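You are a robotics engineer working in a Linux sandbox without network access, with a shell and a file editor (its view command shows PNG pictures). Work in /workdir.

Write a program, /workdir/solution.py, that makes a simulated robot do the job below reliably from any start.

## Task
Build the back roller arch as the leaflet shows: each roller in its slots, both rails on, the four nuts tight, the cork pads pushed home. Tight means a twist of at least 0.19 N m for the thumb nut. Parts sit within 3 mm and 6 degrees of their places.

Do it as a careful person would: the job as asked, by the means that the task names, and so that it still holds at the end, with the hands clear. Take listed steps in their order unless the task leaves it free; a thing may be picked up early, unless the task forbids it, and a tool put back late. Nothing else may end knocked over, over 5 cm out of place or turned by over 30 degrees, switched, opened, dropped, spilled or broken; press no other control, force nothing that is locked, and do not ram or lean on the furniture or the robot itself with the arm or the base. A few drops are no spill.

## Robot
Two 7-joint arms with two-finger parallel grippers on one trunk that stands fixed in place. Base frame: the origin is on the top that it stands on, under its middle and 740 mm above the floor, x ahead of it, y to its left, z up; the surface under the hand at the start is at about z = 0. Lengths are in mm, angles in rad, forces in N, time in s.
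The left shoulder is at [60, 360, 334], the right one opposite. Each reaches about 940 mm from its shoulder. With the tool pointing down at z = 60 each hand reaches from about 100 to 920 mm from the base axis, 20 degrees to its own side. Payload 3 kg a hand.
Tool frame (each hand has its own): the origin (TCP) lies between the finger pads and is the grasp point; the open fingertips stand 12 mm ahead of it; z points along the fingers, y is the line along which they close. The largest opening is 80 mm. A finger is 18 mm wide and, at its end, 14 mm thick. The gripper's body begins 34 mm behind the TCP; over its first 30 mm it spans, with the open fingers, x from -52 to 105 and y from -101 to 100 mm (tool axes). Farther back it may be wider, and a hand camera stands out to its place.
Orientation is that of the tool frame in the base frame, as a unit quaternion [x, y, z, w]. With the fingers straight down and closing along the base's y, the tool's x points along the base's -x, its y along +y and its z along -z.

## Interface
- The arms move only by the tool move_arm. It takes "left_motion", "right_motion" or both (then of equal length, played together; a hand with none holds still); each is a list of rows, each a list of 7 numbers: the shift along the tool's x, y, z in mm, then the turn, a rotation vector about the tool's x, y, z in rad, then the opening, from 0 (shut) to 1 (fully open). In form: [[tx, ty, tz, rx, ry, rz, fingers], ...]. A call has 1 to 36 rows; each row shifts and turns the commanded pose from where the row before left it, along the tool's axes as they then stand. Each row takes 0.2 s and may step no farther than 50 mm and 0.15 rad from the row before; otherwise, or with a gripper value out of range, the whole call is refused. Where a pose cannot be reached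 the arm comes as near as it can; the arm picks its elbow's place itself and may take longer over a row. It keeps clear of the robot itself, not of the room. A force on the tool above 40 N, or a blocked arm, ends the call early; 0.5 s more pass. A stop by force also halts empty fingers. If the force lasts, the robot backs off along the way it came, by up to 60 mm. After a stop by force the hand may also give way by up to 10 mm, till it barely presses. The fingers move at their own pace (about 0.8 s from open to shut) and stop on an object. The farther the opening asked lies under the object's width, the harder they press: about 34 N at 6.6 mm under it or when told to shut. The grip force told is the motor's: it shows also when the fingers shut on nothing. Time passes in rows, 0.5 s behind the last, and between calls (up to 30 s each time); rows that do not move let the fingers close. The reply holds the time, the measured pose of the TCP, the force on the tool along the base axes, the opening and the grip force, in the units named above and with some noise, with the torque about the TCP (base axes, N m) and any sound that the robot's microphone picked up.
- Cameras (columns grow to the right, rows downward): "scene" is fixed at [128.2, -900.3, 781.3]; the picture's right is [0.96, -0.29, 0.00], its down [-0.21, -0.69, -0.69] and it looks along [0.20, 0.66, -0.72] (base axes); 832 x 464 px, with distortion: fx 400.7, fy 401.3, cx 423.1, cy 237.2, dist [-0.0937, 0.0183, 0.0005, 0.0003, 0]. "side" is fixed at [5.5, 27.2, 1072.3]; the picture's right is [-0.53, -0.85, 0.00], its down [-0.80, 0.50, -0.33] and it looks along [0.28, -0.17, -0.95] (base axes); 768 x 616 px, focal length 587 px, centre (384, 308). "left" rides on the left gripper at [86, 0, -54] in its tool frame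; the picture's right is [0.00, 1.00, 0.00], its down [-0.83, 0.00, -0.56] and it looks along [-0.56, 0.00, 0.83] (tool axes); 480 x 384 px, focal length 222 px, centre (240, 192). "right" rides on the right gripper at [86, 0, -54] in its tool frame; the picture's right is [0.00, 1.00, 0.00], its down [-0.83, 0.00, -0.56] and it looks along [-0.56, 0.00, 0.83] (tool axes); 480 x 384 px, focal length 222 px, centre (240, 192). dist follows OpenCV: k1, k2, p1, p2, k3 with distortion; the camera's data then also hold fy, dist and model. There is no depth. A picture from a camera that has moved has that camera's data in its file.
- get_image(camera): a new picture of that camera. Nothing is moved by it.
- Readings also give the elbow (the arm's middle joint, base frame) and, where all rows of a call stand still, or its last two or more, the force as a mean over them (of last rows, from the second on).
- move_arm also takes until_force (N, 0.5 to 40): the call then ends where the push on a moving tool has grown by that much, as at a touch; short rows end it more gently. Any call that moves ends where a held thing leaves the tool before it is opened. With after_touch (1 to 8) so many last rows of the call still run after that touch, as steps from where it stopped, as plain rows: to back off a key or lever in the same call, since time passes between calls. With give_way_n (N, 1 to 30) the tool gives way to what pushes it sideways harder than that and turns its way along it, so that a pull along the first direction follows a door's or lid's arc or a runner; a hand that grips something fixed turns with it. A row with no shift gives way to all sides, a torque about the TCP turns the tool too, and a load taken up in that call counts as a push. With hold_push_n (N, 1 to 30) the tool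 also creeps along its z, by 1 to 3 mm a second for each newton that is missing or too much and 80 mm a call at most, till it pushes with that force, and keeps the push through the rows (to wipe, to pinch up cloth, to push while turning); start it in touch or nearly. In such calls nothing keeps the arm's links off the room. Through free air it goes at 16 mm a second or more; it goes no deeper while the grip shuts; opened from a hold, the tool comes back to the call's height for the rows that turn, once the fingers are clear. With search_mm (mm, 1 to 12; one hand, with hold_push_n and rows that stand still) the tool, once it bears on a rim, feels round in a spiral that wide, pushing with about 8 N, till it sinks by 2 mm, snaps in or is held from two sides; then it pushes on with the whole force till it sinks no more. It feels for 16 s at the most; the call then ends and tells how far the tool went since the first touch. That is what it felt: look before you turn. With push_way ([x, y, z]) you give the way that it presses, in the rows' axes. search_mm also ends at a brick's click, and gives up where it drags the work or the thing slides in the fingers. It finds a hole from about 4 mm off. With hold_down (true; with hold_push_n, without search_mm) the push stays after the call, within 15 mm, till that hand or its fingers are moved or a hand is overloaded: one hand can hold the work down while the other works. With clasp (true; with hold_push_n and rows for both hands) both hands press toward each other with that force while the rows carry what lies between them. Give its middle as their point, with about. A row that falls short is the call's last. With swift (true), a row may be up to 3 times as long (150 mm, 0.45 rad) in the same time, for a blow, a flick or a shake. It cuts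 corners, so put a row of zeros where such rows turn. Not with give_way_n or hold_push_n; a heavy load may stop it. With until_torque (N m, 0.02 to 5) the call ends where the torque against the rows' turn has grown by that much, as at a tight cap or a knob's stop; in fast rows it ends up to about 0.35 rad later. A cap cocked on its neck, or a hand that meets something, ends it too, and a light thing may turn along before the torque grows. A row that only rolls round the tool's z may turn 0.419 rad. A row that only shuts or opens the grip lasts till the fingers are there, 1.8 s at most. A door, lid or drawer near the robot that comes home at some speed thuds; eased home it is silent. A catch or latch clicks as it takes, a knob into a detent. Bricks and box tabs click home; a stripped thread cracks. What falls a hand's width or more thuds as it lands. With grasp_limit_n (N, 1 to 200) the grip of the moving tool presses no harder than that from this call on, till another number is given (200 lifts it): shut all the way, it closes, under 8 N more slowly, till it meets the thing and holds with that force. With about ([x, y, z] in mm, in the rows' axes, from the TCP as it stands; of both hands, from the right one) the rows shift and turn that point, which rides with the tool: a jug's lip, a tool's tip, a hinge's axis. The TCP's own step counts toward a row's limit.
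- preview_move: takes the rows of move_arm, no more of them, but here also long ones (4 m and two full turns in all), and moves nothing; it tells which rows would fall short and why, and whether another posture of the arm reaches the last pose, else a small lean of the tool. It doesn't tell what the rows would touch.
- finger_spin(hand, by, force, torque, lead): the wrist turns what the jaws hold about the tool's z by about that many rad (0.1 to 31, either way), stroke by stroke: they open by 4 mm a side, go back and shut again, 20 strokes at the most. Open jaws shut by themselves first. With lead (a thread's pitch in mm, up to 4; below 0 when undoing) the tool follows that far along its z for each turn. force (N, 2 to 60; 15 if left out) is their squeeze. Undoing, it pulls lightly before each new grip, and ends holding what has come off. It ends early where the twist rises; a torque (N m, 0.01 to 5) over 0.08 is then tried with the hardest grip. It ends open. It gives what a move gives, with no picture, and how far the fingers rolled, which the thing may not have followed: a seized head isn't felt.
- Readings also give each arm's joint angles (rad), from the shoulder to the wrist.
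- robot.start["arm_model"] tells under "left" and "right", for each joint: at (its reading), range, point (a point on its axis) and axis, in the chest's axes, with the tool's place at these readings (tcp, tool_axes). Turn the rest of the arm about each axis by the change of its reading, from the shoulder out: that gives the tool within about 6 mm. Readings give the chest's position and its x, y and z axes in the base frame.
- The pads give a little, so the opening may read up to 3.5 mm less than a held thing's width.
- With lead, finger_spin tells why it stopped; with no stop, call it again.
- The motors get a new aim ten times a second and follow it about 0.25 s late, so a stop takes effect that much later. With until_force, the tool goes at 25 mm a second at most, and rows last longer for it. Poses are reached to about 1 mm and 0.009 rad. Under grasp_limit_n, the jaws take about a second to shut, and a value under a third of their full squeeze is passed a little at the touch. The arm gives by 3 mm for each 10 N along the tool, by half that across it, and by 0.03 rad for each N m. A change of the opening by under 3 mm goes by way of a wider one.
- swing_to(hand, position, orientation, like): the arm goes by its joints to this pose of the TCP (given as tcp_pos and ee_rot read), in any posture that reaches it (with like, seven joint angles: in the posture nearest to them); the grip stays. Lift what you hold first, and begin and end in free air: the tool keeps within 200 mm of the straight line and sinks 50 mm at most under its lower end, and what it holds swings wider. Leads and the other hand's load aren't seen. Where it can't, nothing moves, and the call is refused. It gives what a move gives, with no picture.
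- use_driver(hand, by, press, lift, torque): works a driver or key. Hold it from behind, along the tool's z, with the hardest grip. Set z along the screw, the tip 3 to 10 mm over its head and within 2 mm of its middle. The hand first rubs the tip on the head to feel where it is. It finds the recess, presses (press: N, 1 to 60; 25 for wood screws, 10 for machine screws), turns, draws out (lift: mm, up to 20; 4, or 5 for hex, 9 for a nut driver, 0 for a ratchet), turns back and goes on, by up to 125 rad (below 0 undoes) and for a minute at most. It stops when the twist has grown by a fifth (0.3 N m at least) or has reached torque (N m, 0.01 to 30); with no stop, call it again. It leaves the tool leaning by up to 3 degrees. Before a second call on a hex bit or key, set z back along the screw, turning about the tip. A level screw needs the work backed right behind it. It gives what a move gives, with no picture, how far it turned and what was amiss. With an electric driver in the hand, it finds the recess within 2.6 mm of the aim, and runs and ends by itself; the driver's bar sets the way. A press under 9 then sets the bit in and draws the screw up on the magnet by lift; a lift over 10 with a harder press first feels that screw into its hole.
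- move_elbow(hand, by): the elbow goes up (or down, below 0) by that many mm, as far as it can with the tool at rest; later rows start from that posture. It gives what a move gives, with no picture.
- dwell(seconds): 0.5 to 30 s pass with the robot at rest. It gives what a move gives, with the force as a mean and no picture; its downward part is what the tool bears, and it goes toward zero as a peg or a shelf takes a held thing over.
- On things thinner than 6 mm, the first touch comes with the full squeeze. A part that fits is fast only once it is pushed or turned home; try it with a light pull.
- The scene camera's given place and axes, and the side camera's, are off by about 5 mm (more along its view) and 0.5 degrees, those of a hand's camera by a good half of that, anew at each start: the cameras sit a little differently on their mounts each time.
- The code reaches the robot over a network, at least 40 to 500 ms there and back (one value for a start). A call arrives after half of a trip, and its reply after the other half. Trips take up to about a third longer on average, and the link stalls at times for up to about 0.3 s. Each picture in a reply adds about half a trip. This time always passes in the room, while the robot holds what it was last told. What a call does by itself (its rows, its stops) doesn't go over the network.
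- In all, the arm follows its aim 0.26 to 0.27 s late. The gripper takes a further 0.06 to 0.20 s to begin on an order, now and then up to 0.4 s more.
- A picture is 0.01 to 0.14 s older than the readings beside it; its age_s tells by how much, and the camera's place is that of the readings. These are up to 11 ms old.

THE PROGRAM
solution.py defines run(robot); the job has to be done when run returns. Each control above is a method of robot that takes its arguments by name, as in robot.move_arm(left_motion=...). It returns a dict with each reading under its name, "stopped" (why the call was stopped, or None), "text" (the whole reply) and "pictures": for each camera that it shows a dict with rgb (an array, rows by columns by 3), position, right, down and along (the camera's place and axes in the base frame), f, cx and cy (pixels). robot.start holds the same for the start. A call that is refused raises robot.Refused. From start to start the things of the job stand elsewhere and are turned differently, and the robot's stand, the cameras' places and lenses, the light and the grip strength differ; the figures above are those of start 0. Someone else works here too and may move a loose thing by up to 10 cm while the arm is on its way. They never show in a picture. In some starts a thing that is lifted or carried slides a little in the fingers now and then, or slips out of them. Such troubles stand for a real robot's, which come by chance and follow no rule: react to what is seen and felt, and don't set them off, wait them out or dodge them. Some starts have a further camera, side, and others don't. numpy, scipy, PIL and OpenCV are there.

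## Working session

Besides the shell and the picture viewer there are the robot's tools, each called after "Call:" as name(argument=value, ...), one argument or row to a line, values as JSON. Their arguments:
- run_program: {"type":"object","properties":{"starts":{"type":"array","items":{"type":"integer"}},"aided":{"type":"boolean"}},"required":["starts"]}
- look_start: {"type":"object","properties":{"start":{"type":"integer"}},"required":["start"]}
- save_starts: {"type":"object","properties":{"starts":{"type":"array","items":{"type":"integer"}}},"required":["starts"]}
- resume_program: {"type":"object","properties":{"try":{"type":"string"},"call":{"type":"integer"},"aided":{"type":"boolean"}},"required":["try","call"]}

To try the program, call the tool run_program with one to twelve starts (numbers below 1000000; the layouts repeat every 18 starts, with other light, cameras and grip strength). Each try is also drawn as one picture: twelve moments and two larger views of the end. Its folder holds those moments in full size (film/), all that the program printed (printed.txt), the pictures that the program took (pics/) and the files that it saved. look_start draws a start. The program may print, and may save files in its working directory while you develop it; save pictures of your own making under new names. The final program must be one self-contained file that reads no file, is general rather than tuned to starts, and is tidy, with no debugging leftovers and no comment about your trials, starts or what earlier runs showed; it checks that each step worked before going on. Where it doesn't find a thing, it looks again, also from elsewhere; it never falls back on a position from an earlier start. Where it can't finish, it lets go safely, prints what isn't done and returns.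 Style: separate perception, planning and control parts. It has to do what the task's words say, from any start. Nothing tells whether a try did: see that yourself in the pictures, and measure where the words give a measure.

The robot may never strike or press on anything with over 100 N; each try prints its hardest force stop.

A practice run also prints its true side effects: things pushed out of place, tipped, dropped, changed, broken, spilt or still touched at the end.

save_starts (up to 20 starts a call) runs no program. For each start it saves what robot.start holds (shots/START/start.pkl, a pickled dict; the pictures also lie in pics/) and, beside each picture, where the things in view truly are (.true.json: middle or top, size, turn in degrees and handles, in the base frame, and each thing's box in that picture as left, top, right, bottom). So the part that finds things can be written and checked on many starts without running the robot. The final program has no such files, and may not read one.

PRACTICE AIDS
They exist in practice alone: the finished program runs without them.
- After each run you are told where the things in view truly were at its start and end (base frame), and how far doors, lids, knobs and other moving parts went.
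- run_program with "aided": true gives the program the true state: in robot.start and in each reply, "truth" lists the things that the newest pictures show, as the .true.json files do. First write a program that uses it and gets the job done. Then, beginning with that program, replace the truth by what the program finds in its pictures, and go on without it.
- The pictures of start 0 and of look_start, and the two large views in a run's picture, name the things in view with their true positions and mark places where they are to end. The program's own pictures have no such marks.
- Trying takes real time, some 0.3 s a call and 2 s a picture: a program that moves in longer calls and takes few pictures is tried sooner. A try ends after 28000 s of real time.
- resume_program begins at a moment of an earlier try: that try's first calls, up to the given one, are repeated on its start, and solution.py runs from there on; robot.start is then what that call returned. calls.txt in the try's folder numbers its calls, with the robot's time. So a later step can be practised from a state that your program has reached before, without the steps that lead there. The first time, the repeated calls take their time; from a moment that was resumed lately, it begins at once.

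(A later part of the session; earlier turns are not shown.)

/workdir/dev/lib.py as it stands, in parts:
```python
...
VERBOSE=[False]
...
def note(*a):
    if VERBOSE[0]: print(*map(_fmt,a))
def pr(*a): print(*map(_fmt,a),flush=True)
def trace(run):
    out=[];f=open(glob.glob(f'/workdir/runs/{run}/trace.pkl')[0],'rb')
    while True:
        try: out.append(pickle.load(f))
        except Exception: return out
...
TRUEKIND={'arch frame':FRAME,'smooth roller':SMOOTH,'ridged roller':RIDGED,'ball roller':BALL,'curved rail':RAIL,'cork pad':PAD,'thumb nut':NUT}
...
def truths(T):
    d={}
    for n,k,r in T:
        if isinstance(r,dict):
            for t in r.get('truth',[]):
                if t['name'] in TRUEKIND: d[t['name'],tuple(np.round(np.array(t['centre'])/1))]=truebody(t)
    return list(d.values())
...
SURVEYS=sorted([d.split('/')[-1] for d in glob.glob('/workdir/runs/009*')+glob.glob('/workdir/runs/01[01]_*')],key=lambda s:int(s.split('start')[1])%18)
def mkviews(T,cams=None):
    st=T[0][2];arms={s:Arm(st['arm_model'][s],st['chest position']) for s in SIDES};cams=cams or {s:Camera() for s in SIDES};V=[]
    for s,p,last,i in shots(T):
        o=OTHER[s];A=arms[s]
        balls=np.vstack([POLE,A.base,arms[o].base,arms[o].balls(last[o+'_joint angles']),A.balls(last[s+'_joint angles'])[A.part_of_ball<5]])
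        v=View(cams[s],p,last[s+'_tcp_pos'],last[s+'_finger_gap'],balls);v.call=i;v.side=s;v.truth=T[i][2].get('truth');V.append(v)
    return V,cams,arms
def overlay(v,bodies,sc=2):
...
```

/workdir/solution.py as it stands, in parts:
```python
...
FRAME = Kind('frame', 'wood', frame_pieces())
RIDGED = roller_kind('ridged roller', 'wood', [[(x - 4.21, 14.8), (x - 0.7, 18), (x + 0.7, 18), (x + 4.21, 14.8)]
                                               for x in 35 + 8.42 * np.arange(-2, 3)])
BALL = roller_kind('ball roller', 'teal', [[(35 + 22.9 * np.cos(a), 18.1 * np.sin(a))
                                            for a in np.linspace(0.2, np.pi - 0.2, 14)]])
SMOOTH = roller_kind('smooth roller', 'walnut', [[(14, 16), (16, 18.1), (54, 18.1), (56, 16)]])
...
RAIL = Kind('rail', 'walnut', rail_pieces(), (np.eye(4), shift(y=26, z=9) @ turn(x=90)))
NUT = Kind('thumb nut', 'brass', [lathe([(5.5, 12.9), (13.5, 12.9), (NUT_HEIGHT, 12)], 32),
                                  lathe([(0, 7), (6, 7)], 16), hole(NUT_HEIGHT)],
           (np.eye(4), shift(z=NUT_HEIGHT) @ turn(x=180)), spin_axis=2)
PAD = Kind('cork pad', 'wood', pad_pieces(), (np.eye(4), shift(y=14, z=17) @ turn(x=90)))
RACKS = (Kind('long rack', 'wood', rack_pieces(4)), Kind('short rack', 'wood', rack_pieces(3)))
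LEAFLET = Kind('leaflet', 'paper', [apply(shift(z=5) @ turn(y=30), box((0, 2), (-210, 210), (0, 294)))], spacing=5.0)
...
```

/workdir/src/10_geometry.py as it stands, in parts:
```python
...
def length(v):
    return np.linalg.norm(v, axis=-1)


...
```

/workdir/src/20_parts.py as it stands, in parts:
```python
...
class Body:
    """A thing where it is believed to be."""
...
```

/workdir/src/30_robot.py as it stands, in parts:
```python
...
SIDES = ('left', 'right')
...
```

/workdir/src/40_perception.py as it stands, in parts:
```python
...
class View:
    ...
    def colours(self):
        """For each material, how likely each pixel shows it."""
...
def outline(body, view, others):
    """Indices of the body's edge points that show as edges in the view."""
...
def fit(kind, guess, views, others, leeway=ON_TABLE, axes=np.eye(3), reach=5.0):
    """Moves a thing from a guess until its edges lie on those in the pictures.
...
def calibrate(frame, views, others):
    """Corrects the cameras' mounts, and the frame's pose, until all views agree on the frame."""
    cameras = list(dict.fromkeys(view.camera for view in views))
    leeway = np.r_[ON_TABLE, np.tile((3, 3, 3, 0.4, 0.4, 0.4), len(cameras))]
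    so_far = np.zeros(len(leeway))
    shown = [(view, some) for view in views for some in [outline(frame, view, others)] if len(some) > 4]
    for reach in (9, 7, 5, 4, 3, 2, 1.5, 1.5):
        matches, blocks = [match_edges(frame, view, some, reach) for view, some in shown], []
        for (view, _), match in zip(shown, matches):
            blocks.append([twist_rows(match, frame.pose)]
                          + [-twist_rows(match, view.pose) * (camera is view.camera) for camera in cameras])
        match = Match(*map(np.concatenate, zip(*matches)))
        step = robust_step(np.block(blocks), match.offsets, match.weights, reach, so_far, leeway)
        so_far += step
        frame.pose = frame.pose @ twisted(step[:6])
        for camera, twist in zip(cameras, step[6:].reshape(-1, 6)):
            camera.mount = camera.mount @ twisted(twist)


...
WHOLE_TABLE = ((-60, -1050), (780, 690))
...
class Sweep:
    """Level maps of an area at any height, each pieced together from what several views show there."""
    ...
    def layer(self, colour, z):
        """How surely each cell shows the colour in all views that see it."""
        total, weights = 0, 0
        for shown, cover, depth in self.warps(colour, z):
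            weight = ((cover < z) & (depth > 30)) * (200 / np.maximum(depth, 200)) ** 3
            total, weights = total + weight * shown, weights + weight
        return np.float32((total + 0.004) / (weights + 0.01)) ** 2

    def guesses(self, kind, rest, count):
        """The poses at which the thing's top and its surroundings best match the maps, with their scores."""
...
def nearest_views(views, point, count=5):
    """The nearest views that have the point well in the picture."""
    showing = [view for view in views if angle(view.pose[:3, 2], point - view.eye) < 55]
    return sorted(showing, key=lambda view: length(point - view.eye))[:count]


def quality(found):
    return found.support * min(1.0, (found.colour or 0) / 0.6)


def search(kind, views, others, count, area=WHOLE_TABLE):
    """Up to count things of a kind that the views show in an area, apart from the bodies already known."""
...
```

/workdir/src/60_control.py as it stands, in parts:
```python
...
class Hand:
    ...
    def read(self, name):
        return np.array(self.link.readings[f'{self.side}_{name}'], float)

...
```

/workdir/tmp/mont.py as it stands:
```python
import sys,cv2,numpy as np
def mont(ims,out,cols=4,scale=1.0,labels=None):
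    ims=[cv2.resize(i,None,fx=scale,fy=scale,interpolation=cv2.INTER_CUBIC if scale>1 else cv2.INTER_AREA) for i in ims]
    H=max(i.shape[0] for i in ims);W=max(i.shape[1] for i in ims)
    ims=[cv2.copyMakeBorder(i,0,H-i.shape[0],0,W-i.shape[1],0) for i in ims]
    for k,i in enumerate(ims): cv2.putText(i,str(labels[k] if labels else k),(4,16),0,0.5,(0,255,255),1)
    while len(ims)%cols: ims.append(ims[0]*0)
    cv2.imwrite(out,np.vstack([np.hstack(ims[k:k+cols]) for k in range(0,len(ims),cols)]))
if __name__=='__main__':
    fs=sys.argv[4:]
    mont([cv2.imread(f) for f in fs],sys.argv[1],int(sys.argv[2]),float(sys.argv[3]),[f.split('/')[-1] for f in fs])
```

View /workdir/tmp/m.png

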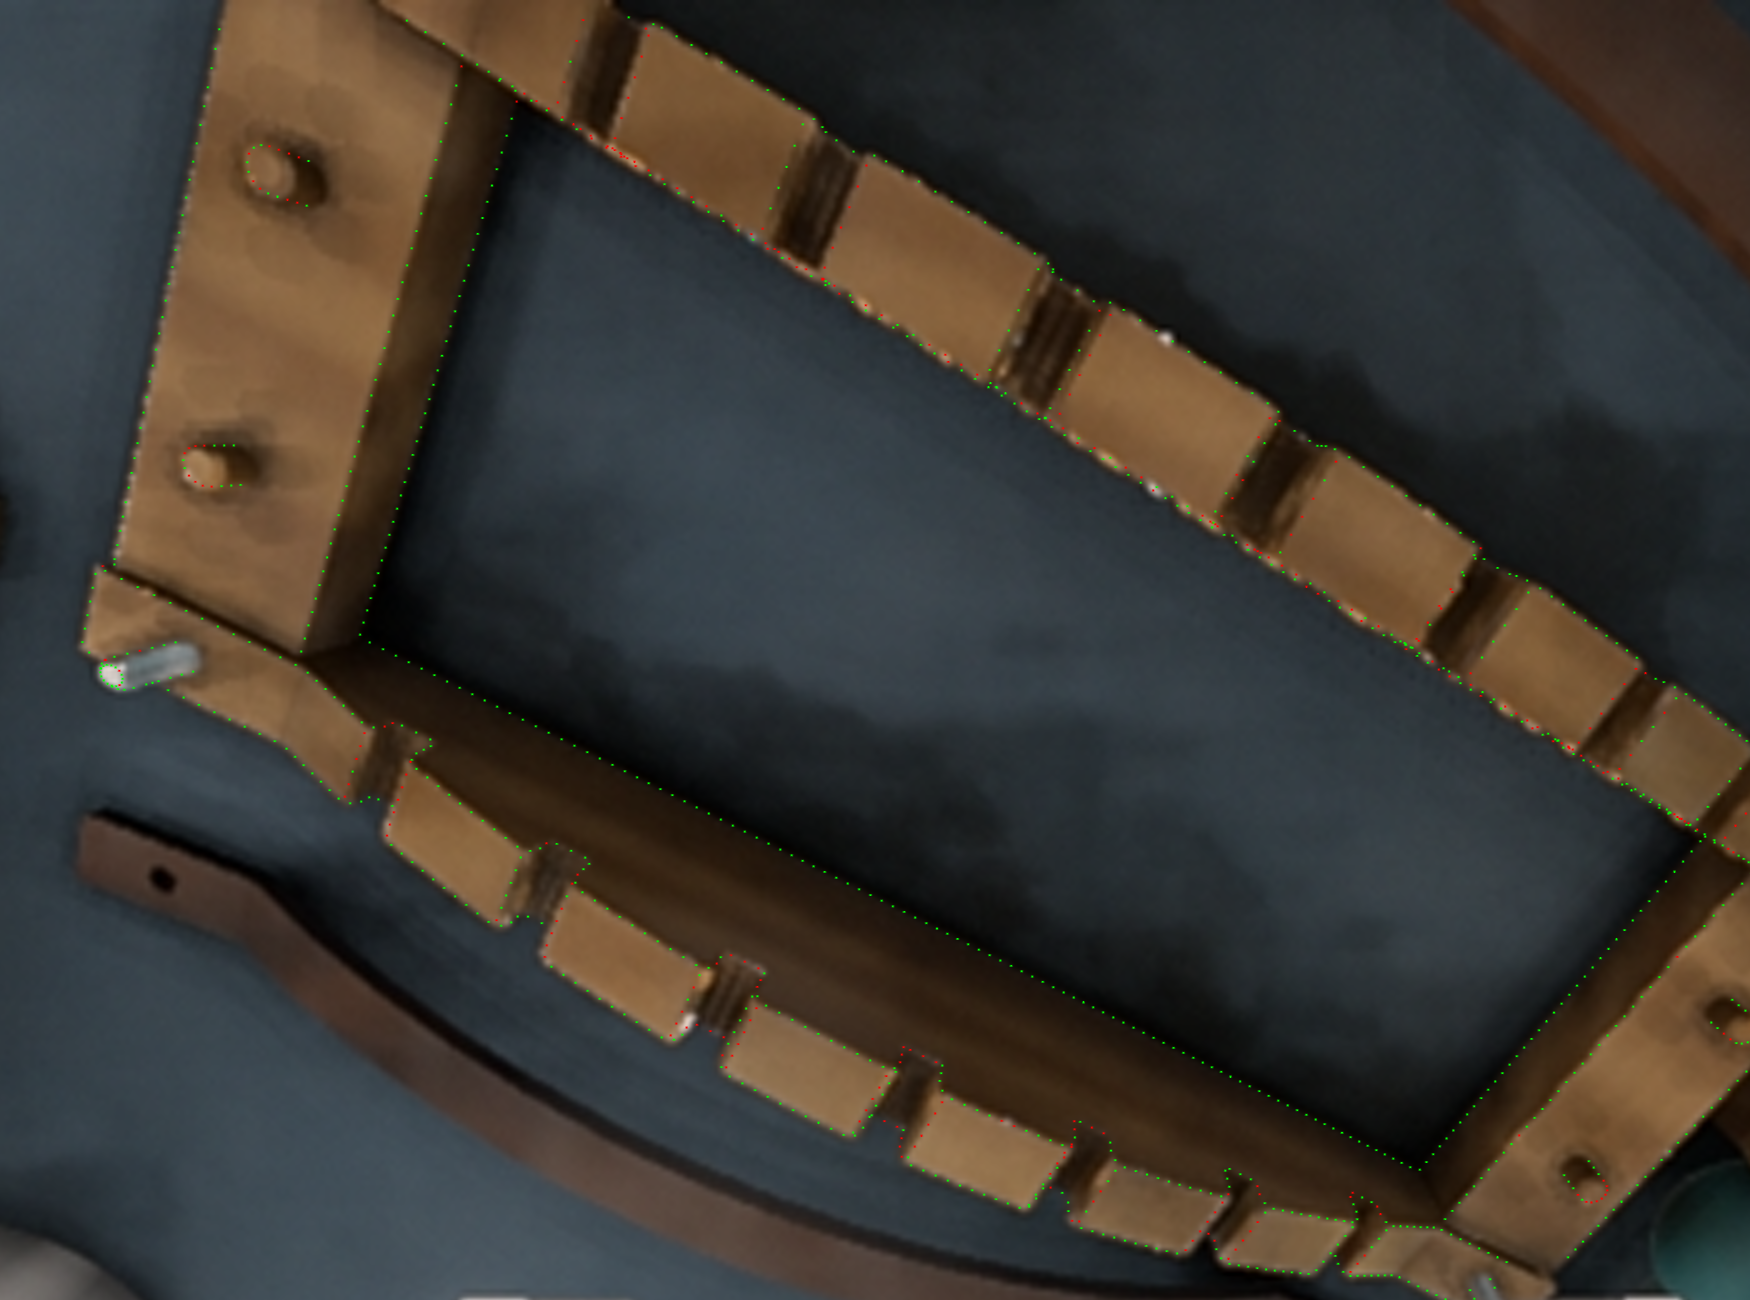

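```bash
cd /workdir && python3 - <<'E'
p='src/40_perception.py';s=open(p).read()
s=s.replace("weight = ((cover < z) & (depth > 30))","weight = ((cover < 0) & (depth > 30))")
s=s.replace("np.tile((3, 3, 3, 0.4, 0.4, 0.4)","np.tile((3, 3, 6, 0.4, 0.4, 0.4)")
s=s.replace("""    shown = [(view, some) for view in views for some in [outline(frame, view, others)] if len(some) > 4]
    for reach in (9, 7, 5, 4, 3, 2, 1.5, 1.5):
""","""    for count, reach in enumerate((11, 9, 7, 5, 4, 3, 2, 1.5, 1.5)):
        if count in (0, 5):
            shown = [(view, some) for view in views for some in [outline(frame, view, others)] if len(some) > 4]
""")
open(p,'w').write(s)
E
cd dev && cat > t11.py <<'E'
from lib import *
VERBOSE[0]=len(sys.argv)==2
for i in map(int,sys.argv[1:]):
    run=SURVEYS[i];T=trace(run);B=truths(T);t0=time.time();V,cams,arms=mkviews(T)
    sc,g=Sweep(V,WHOLE_TABLE,[]).guesses(FRAME,FRAME.rests[0],1)[0];known=[Body(FRAME,g)]
    calibrate(known[0],V,[]);ff=fit(FRAME,known[0].pose,nearest_views(V,known[0].middle),[]);note(time.time()-t0)
    out=[]
    for k,n in((LEAFLET,1),(RAIL,2),(BALL,2),(SMOOTH,2),(RACKS[0],1),(RACKS[1],1),(PAD,2),(RIDGED,3),(NUT,4)):
        f=search(k,V,known,n);known+=f;note(k.name,time.time()-t0)
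        out.append(k.name[:4]+('!!' if len(f)<n else '')+' '+' '.join('%.1f'%b.merit[0]+('/%.1f'%min(length(o.middle-b.middle) for o in B if o.kind is k) if k in TRUEKIND.values() else '') for b in f))
    print(i,'%.2f %.2f/%.1f'%(sc,quality(ff),min(length((o.middle-known[0].middle)[:2]) for o in B)),*out,'%.0fs'%(time.time()-t0),flush=True)
    pickle.dump(([(b.kind.name,b.pose) for b in known],{s:cams[s].mount for s in SIDES}),open(f'/workdir/tmp/scene{i}.pkl','wb'))
if VERBOSE[0]: mont([overlay(V[j],known,1.7) for j in(2,5,9,11)],'/workdir/tmp/m.png',2)
E
(python3 t11.py 0 1 2 3 4 5 6 7 8 > /tmp/a.txt 2>&1 &  python3 t11.py 9 10 11 12 13 14 15 16 17 > /tmp/b.txt 2>&1; wait); cat /tmp/a.txt /tmp/b.txt
```

```text
0 0.53 0.68/0.2 leaf 1.6 rail 1.7/0.3 1.7/0.8 ball 1.3/0.3 1.3/0.7 smoo 1.3/0.6 1.1/1.5 long 1.1 shor 1.2 cork 1.6/0.4 1.5/0.9 ridg 1.5/0.4 1.4/0.2 1.4/0.5 thum 1.6/0.6 1.5/0.8 1.5/0.8 1.5/0.6 9s
1 0.60 0.63/0.6 leaf 1.3 rail 1.6/0.4 1.5/1.2 ball 1.4/0.8 1.3/1.0 smoo 1.2/1.3 1.2/0.5 long 1.1 shor 1.2 cork 1.6/0.5 1.6/0.6 ridg 1.4/0.7 1.4/0.4 1.4/0.5 thum 1.6/1.0 1.6/1.1 1.5/0.8 1.3/0.7 9s
2 0.64 0.64/0.2 leaf 1.5 rail 1.8/0.4 1.2/1.1 ball 1.4/1.3 1.3/0.8 smoo 1.2/2.4 1.2/1.1 long 1.1 shor 1.2 cork 1.6/0.8 1.5/1.2 ridg 1.3/0.4 1.2/0.7 1.1/0.9 thum 1.4/1.1 1.3/0.9 1.1/0.6 1.0/0.8 9s
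3 0.54 0.64/0.9 leaf 1.7 rail 1.7/0.5 1.5/0.8 ball 1.4/0.4 1.2/0.6 smoo 1.1/0.8 1.0/0.9 long 1.1 shor 1.2 cork 1.5/0.9 1.5/0.4 ridg 1.4/0.3 1.3/0.3 1.3/0.4 thum 1.5/0.6 1.5/0.6 1.4/0.7 1.4/0.8 9s
4 0.65 0.70/0.3 leaf 1.5 rail 1.8/0.8 1.2/0.6 ball 1.2/1.1 1.2/1.1 smoo 1.3/1.0 1.2/1.4 long 1.3 shor 1.1 cork 1.6/0.7 1.6/0.7 ridg 1.4/0.7 1.4/0.9 1.3/0.3 thum 1.6/0.6 1.5/0.6 1.3/0.7 1.3/0.5 10s
5 0.72 0.66/0.5 leaf 1.6 rail 1.6/0.3 1.5/0.8 ball 1.3/0.9 1.3/0.7 smoo 1.2/1.3 1.0/0.8 long 1.2 shor 1.3 cork 1.5/0.4 1.5/0.4 ridg 1.4/1.1 1.3/0.5 1.0/2.1 thum 1.6/0.6 1.6/0.7 1.5/1.0 1.3/0.7 10s
6 0.60 0.57/0.4 leaf 1.7 rail 1.7/0.6 1.2/0.8 ball 1.3/1.1 1.2/2.3 smoo 1.3/1.1 1.1/1.2 long 1.2 shor 1.2 cork 1.6/0.5 1.5/1.0 ridg 1.4/0.6 1.3/0.8 1.3/0.7 thum 1.5/0.7 1.4/0.6 1.4/0.7 1.3/0.9 10s
7 0.65 0.63/0.4 leaf 1.6 rail 1.8/0.6 1.6/0.5 ball 1.3/0.5 1.3/1.3 smoo 1.2/1.3 1.1/0.8 long 1.1 shor 1.1 cork 1.5/0.4 1.4/0.8 ridg 1.5/0.3 1.4/0.3 0.9/6.2 thum 1.5/0.6 1.4/0.5 1.4/0.5 1.4/0.5 9s
8 0.66 0.67/0.9 leaf 1.7 rail 1.7/0.6 1.6/0.3 ball 1.4/1.1 1.2/1.9 smoo 1.3/0.9 1.2/1.1 long 1.2 shor 1.1 cork 1.6/0.3 1.5/0.9 ridg 1.5/0.7 1.5/0.2 1.4/0.8 thum 1.5/1.3 1.5/0.8 1.5/1.3 1.4/0.7 9s
9 0.66 0.64/0.8 leaf 1.4 rail 1.8/0.5 1.6/0.3 ball 1.3/1.3 1.3/0.4 smoo 1.3/1.6 1.2/0.5 long 1.1 shor 1.2 cork 1.6/1.1 1.6/1.0 ridg 1.4/1.2 1.3/1.0 1.1/0.2 thum 1.5/0.8 1.3/0.6 1.1/0.5 1.0/835.7 9s
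10 0.58 0.61/0.3 leaf 0.7 rail 1.7/0.3 1.0/0.3 ball 1.3/0.8 1.3/0.6 smoo 1.1/0.8 1.1/2.0 long 1.1 shor 1.0 cork 1.6/0.2 1.6/0.5 ridg 1.3/0.9 1.0/0.4 1.0/6.8 thum 1.3/0.7 1.2/0.6 1.2/0.6 0.9/0.6 9s
11 0.62 0.67/0.3 leaf 1.6 rail 1.7/0.9 1.6/0.7 ball 1.3/0.7 1.3/0.5 smoo 1.2/0.5 1.0/3.5 long 1.2 shor 1.1 cork 1.5/0.6 1.5/0.3 ridg 1.4/0.2 1.4/0.9 1.4/0.9 thum 1.6/0.7 1.6/0.6 1.1/0.5 1.1/0.7 9s
12 0.62 0.64/0.3 leaf 1.7 rail 1.7/0.2 1.6/0.4 ball 1.3/1.5 1.3/0.5 smoo 1.1/2.1 1.1/1.1 long 1.1 shor 1.0 cork 1.6/0.6 1.4/0.7 ridg 1.4/0.5 1.3/0.6 1.3/0.5 thum 1.5/0.6 1.4/1.1 1.4/0.5 1.2/0.6 9s
13 0.65 0.60/0.3 leaf 1.4 rail 1.6/0.5 1.6/0.8 ball 1.3/0.7 1.2/1.3 smoo 1.2/1.3 1.1/0.9 long 1.2 shor 1.2 cork 1.7/0.3 1.5/0.6 ridg 1.3/0.5 1.3/1.1 1.2/0.3 thum 1.2/0.9 1.2/0.9 1.1/0.6 1.0/806.5 9s
14 0.66 0.59/0.6 leaf 1.6 rail 1.6/0.4 1.6/0.8 ball 1.4/0.4 1.3/0.8 smoo 1.2/1.7 1.0/1.1 long 1.2 shor 1.2 cork 1.5/0.6 1.5/0.4 ridg 1.4/0.4 1.4/0.6 1.1/0.3 thum 1.4/0.6 1.4/0.9 1.4/0.9 1.2/0.6 10s
15 0.66 0.64/0.5 leaf 1.7 rail 1.7/0.6 1.7/0.8 ball 1.4/0.2 1.3/0.4 smoo 1.3/0.8 1.2/1.4 long 1.2 shor 1.2 cork 1.5/1.0 1.5/0.7 ridg 1.5/0.4 1.5/0.9 1.4/0.8 thum 1.6/0.8 1.5/0.7 1.5/0.6 1.4/0.6 10s
16 0.60 0.65/0.5 leaf 1.2 rail 1.8/0.8 1.6/0.3 ball 1.4/0.5 1.3/0.7 smoo 1.2/0.6 1.2/1.2 long 1.2 shor 1.2 cork 1.6/0.4 1.5/0.5 ridg 1.4/0.4 1.3/0.5 0.9/13.7 thum 1.6/0.8 1.5/0.6 1.4/0.6 1.4/0.6 10s
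17 0.64 0.50/0.6 leaf 1.6 rail 1.6/0.9 1.5/0.7 ball 1.2/0.8 1.0/6.1 smoo 1.1/0.8 1.0/3.5 long 1.1 shor 1.1 cork 1.6/0.6 1.5/0.2 ridg 1.3/0.6 1.3/0.2 1.2/1.0 thum 1.5/0.9 1.4/1.2 1.4/0.9 1.3/1.4 9s
```

```bash
cd /workdir/dev && for i in 9 13; do python3 t11.py $i | grep -E "nut"; python3 -c "
from lib import *
pr([b for b in truths(trace(SURVEYS[$i])) if b.kind is NUT])"; done; python3 t11.py 10 | grep -E "leaflet|nut|ridged"
```

```text
   cand thumb nut<587.6 -447.8 0.0|-0.5 -0.0 -0.0> score 0.81 sup 0.70 col 0.95 spr 0.19
   cand thumb nut<374.3 400.5 -0.0|0.6 -0.0 0.0> score 0.69 sup 0.32 col 0.77 spr 0.30
   cand thumb nut<408.3 -518.7 -0.0|5.0 -0.0 -0.0> score 0.61 sup 0.73 col 0.97 spr 0.16
   cand thumb nut<419.0 -433.8 -0.0|3.9 -0.0 0.0> score 0.38 sup 0.70 col 0.65 spr 0.14
   cand thumb nut<374.8 550.7 -0.0|-0.2 -0.0 0.0> score 0.23 sup 0.17 col 0.23 spr 0.52
   cand thumb nut<370.9 628.2 -0.0|-0.3 0.0 0.0> score 0.23 sup 0.14 col 0.23 spr 0.63
   cand thumb nut<385.7 597.2 0.0|0.0 -0.0 -0.0> score 0.21 sup 0.20 col 0.29 spr 0.50
   cand thumb nut<385.1 491.3 0.0|0.5 -0.0 0.0> score 0.19 sup 0.15 col 0.25 spr 0.53
thumb nut 9.63
[thumb nut<419.0 -434.0 0.5|-154.0 0.0 0.0> thumb nut<587.0 -448.0 0.5|112.0 0.0 0.0> thumb nut<497.0 -581.0 0.5|15.0 0.0 0.0> thumb nut<408.0 -519.0 0.5|71.0 0.0 0.0>]
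   cand thumb nut<374.1 451.2 -0.0|0.8 0.0 -0.0> score 0.69 sup 0.33 col 0.74 spr 0.34
   cand thumb nut<395.7 -354.4 -0.0|-0.6 -0.0 0.0> score 0.56 sup 0.68 col 0.94 spr 0.17
   cand thumb nut<402.4 -409.7 -0.0|5.1 -0.0 0.0> score 0.52 sup 0.67 col 0.88 spr 0.18
   cand thumb nut<574.2 -505.8 -0.0|4.7 -0.0 -0.0> score 0.51 sup 0.44 col 0.87 spr 0.27
   cand thumb nut<421.3 -512.8 0.0|-4.7 -0.0 -0.0> score 0.43 sup 0.67 col 0.58 spr 0.17
   cand thumb nut<373.9 602.0 0.0|-0.3 0.0 0.0> score 0.20 sup 0.16 col 0.20 spr 0.56
   cand thumb nut<384.2 539.8 0.0|0.0 -0.0 0.0> score 0.14 sup 0.15 col 0.25 spr 0.52
   cand thumb nut<340.0 -535.9 0.0|-0.4 0.0 0.0> score 0.12 sup 0.29 col 0.00 spr 0.34
thumb nut 9.77
[thumb nut<421.0 -513.0 0.5|176.0 0.0 0.0> thumb nut<575.0 -506.0 0.5|-87.0 0.0 0.0> thumb nut<403.0 -410.0 0.5|74.0 0.0 0.0> thumb nut<396.0 -355.0 0.5|-178.0 0.0 0.0>]
   cand leaflet<770.6 244.8 -0.0|-179.6 -0.0 -0.0> score 0.71 sup 0.07 col None spr 1.09
   cand leaflet<760.7 461.1 -0.0|-176.9 -0.0 0.0> score 0.70 sup 0.04 col None spr 1.60
   cand leaflet<776.5 -736.0 -0.0|-178.4 -0.0 0.0> score 0.66 sup 0.02 col None spr 3.52
   cand leaflet<776.0 -715.6 0.0|-179.2 0.0 -0.0> score 0.66 sup 0.01 col None spr 30.00
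   cand leaflet<773.2 -633.7 0.0|-178.6 0.0 -0.0> score 0.65 sup 0.12 col None spr 1.35
leaflet 3.92
   cand ridged roller<311.0 -485.6 17.3|2.7 0.0 0.0> score 0.61 sup 0.37 col 0.95 spr 0.22
   cand ridged roller<316.4 -596.5 23.7|2.2 0.0 0.0> score 0.60 sup 0.70 col 0.95 spr 0.17
   cand ridged roller<330.3 283.9 18.2|176.9 0.0 -0.0> score 0.49 sup 0.55 col 0.88 spr 0.16
   cand ridged roller<129.9 -817.4 21.0|59.9 -0.0 0.0> score 0.32 sup 0.07 col 0.77 spr 1.29
   cand ridged roller<546.3 -192.6 19.0|66.1 -0.0 0.0> score 0.31 sup 0.20 col 0.64 spr 0.39
   cand ridged roller<386.2 -593.8 23.7|-177.8 0.0 -0.0> score 0.30 sup 0.27 col 0.52 spr 0.50
   cand ridged roller<382.4 -482.6 23.7|-179.0 -0.0 -0.0> score 0.29 sup 0.29 col 0.54 spr 0.34
ridged roller 9.09
   cand thumb nut<83.6 -474.7 0.0|-0.3 -0.0 0.0> score 0.61 sup 0.66 col 0.98 spr 0.37
   cand thumb nut<374.4 400.5 -0.0|1.2 -0.0 0.0> score 0.59 sup 0.31 col 0.73 spr 0.28
   cand thumb nut<460.7 -467.7 0.0|0.2 -0.0 -0.0> score 0.51 sup 0.74 col 0.65 spr 0.19
   cand thumb nut<417.7 -375.7 0.0|-5.2 -0.0 0.0> score 0.49 sup 0.72 col 0.71 spr 0.13
   cand thumb nut<616.8 -449.3 0.0|4.1 -0.0 0.0> score 0.31 sup 0.61 col 0.91 spr 0.25
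   cand thumb nut<388.6 485.8 -0.0|0.9 0.0 0.0> score 0.16 sup 0.13 col 0.10 spr 0.58
   cand thumb nut<369.3 636.6 0.0|-0.2 0.0 -0.0> score 0.14 sup 0.12 col 0.17 spr 0.70
   cand thumb nut<380.3 600.3 -0.0|0.1 0.0 0.0> score 0.14 sup 0.13 col 0.25 spr 0.54
thumb nut 9.57
```

View /workdir/tmp/m.png

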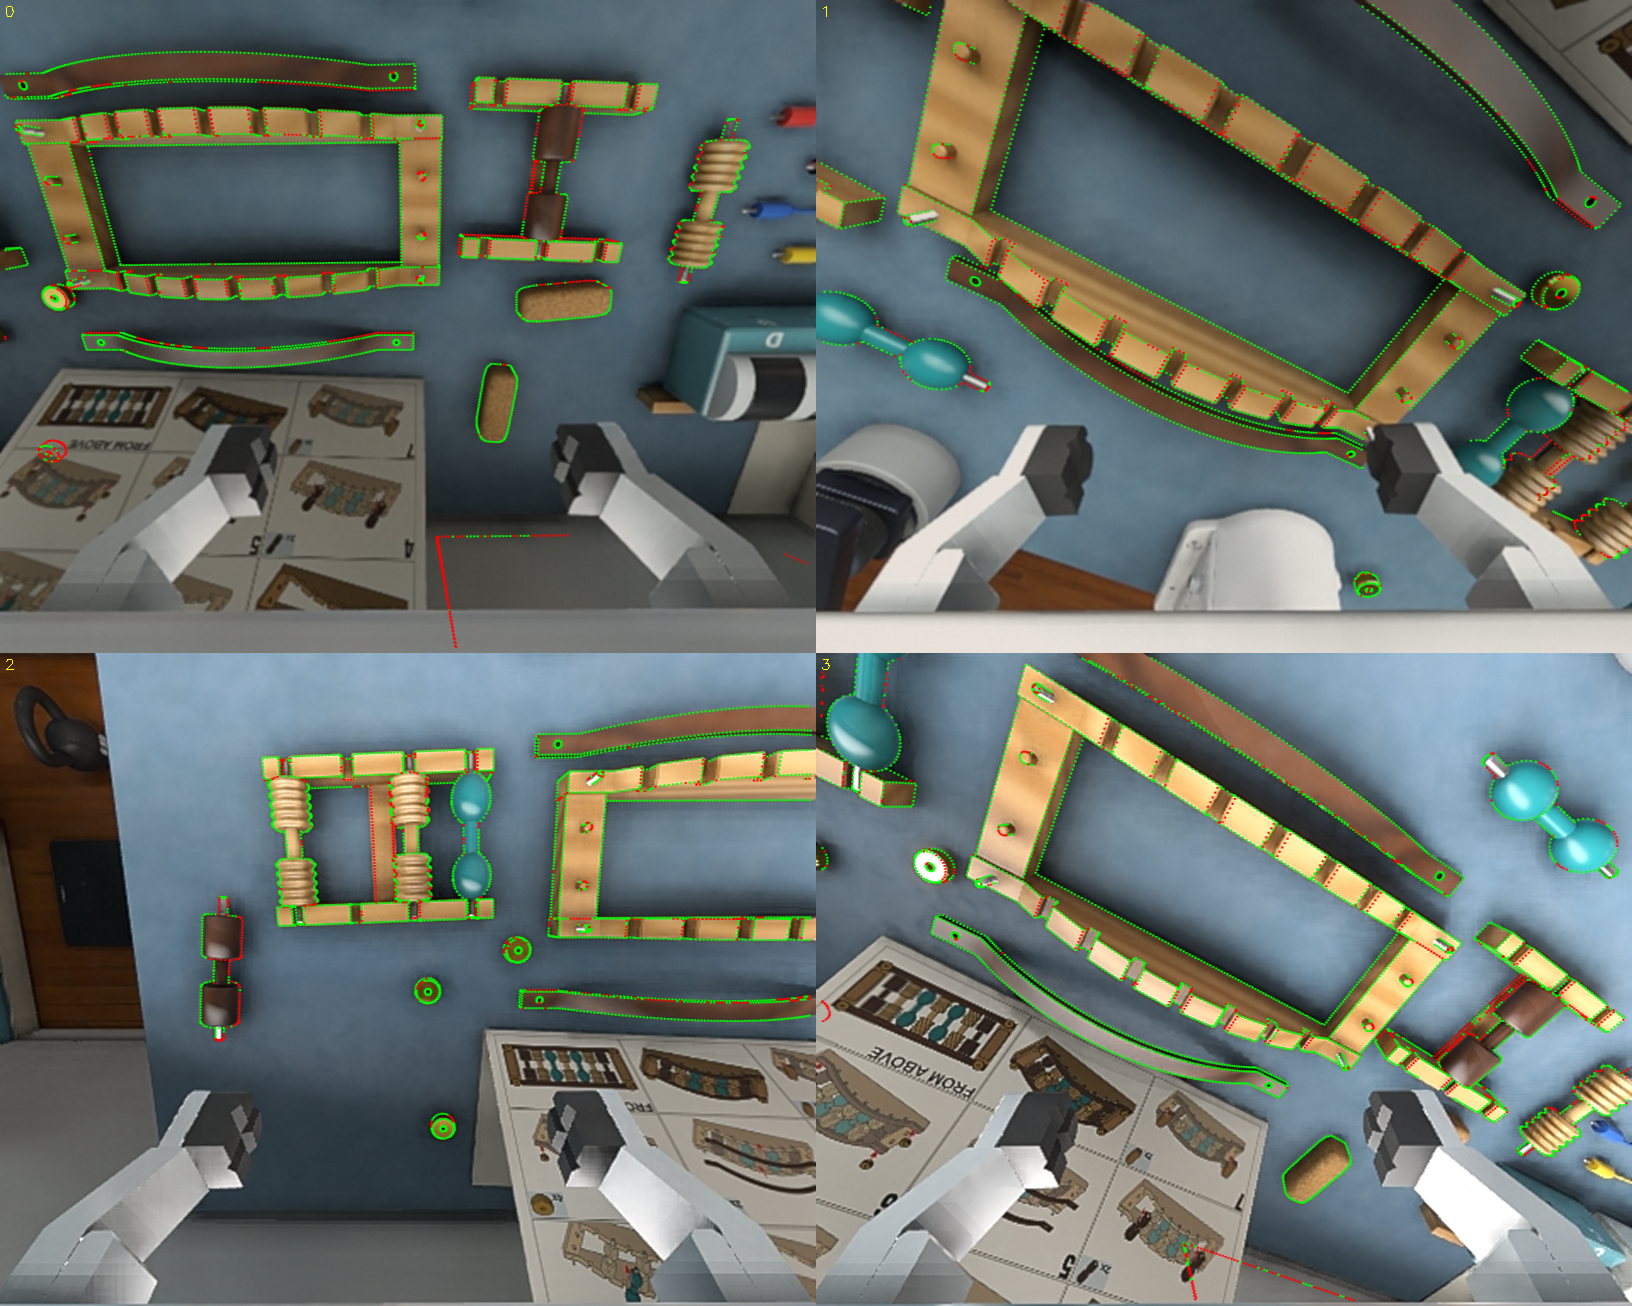

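```bash
cd /workdir/dev && cat > t12.py <<'E'
from lib import *
ims=[]
for i,js in ((9,(0,9)),(10,(0,9)),(13,(1,8)),(2,(0,9))):
    V,cams,arms=mkviews(trace(SURVEYS[i]))
    for j in js:
        v=V[j];ims+=[v.image[...,::-1].astype(np.uint8),cv2.merge([np.uint8(255*v.colours[c]) for c in('table','brass','wood')])]
mont(ims,'/workdir/tmp/m.png',4,0.9)
E
python3 t12.py
```

```text
(no output)
```

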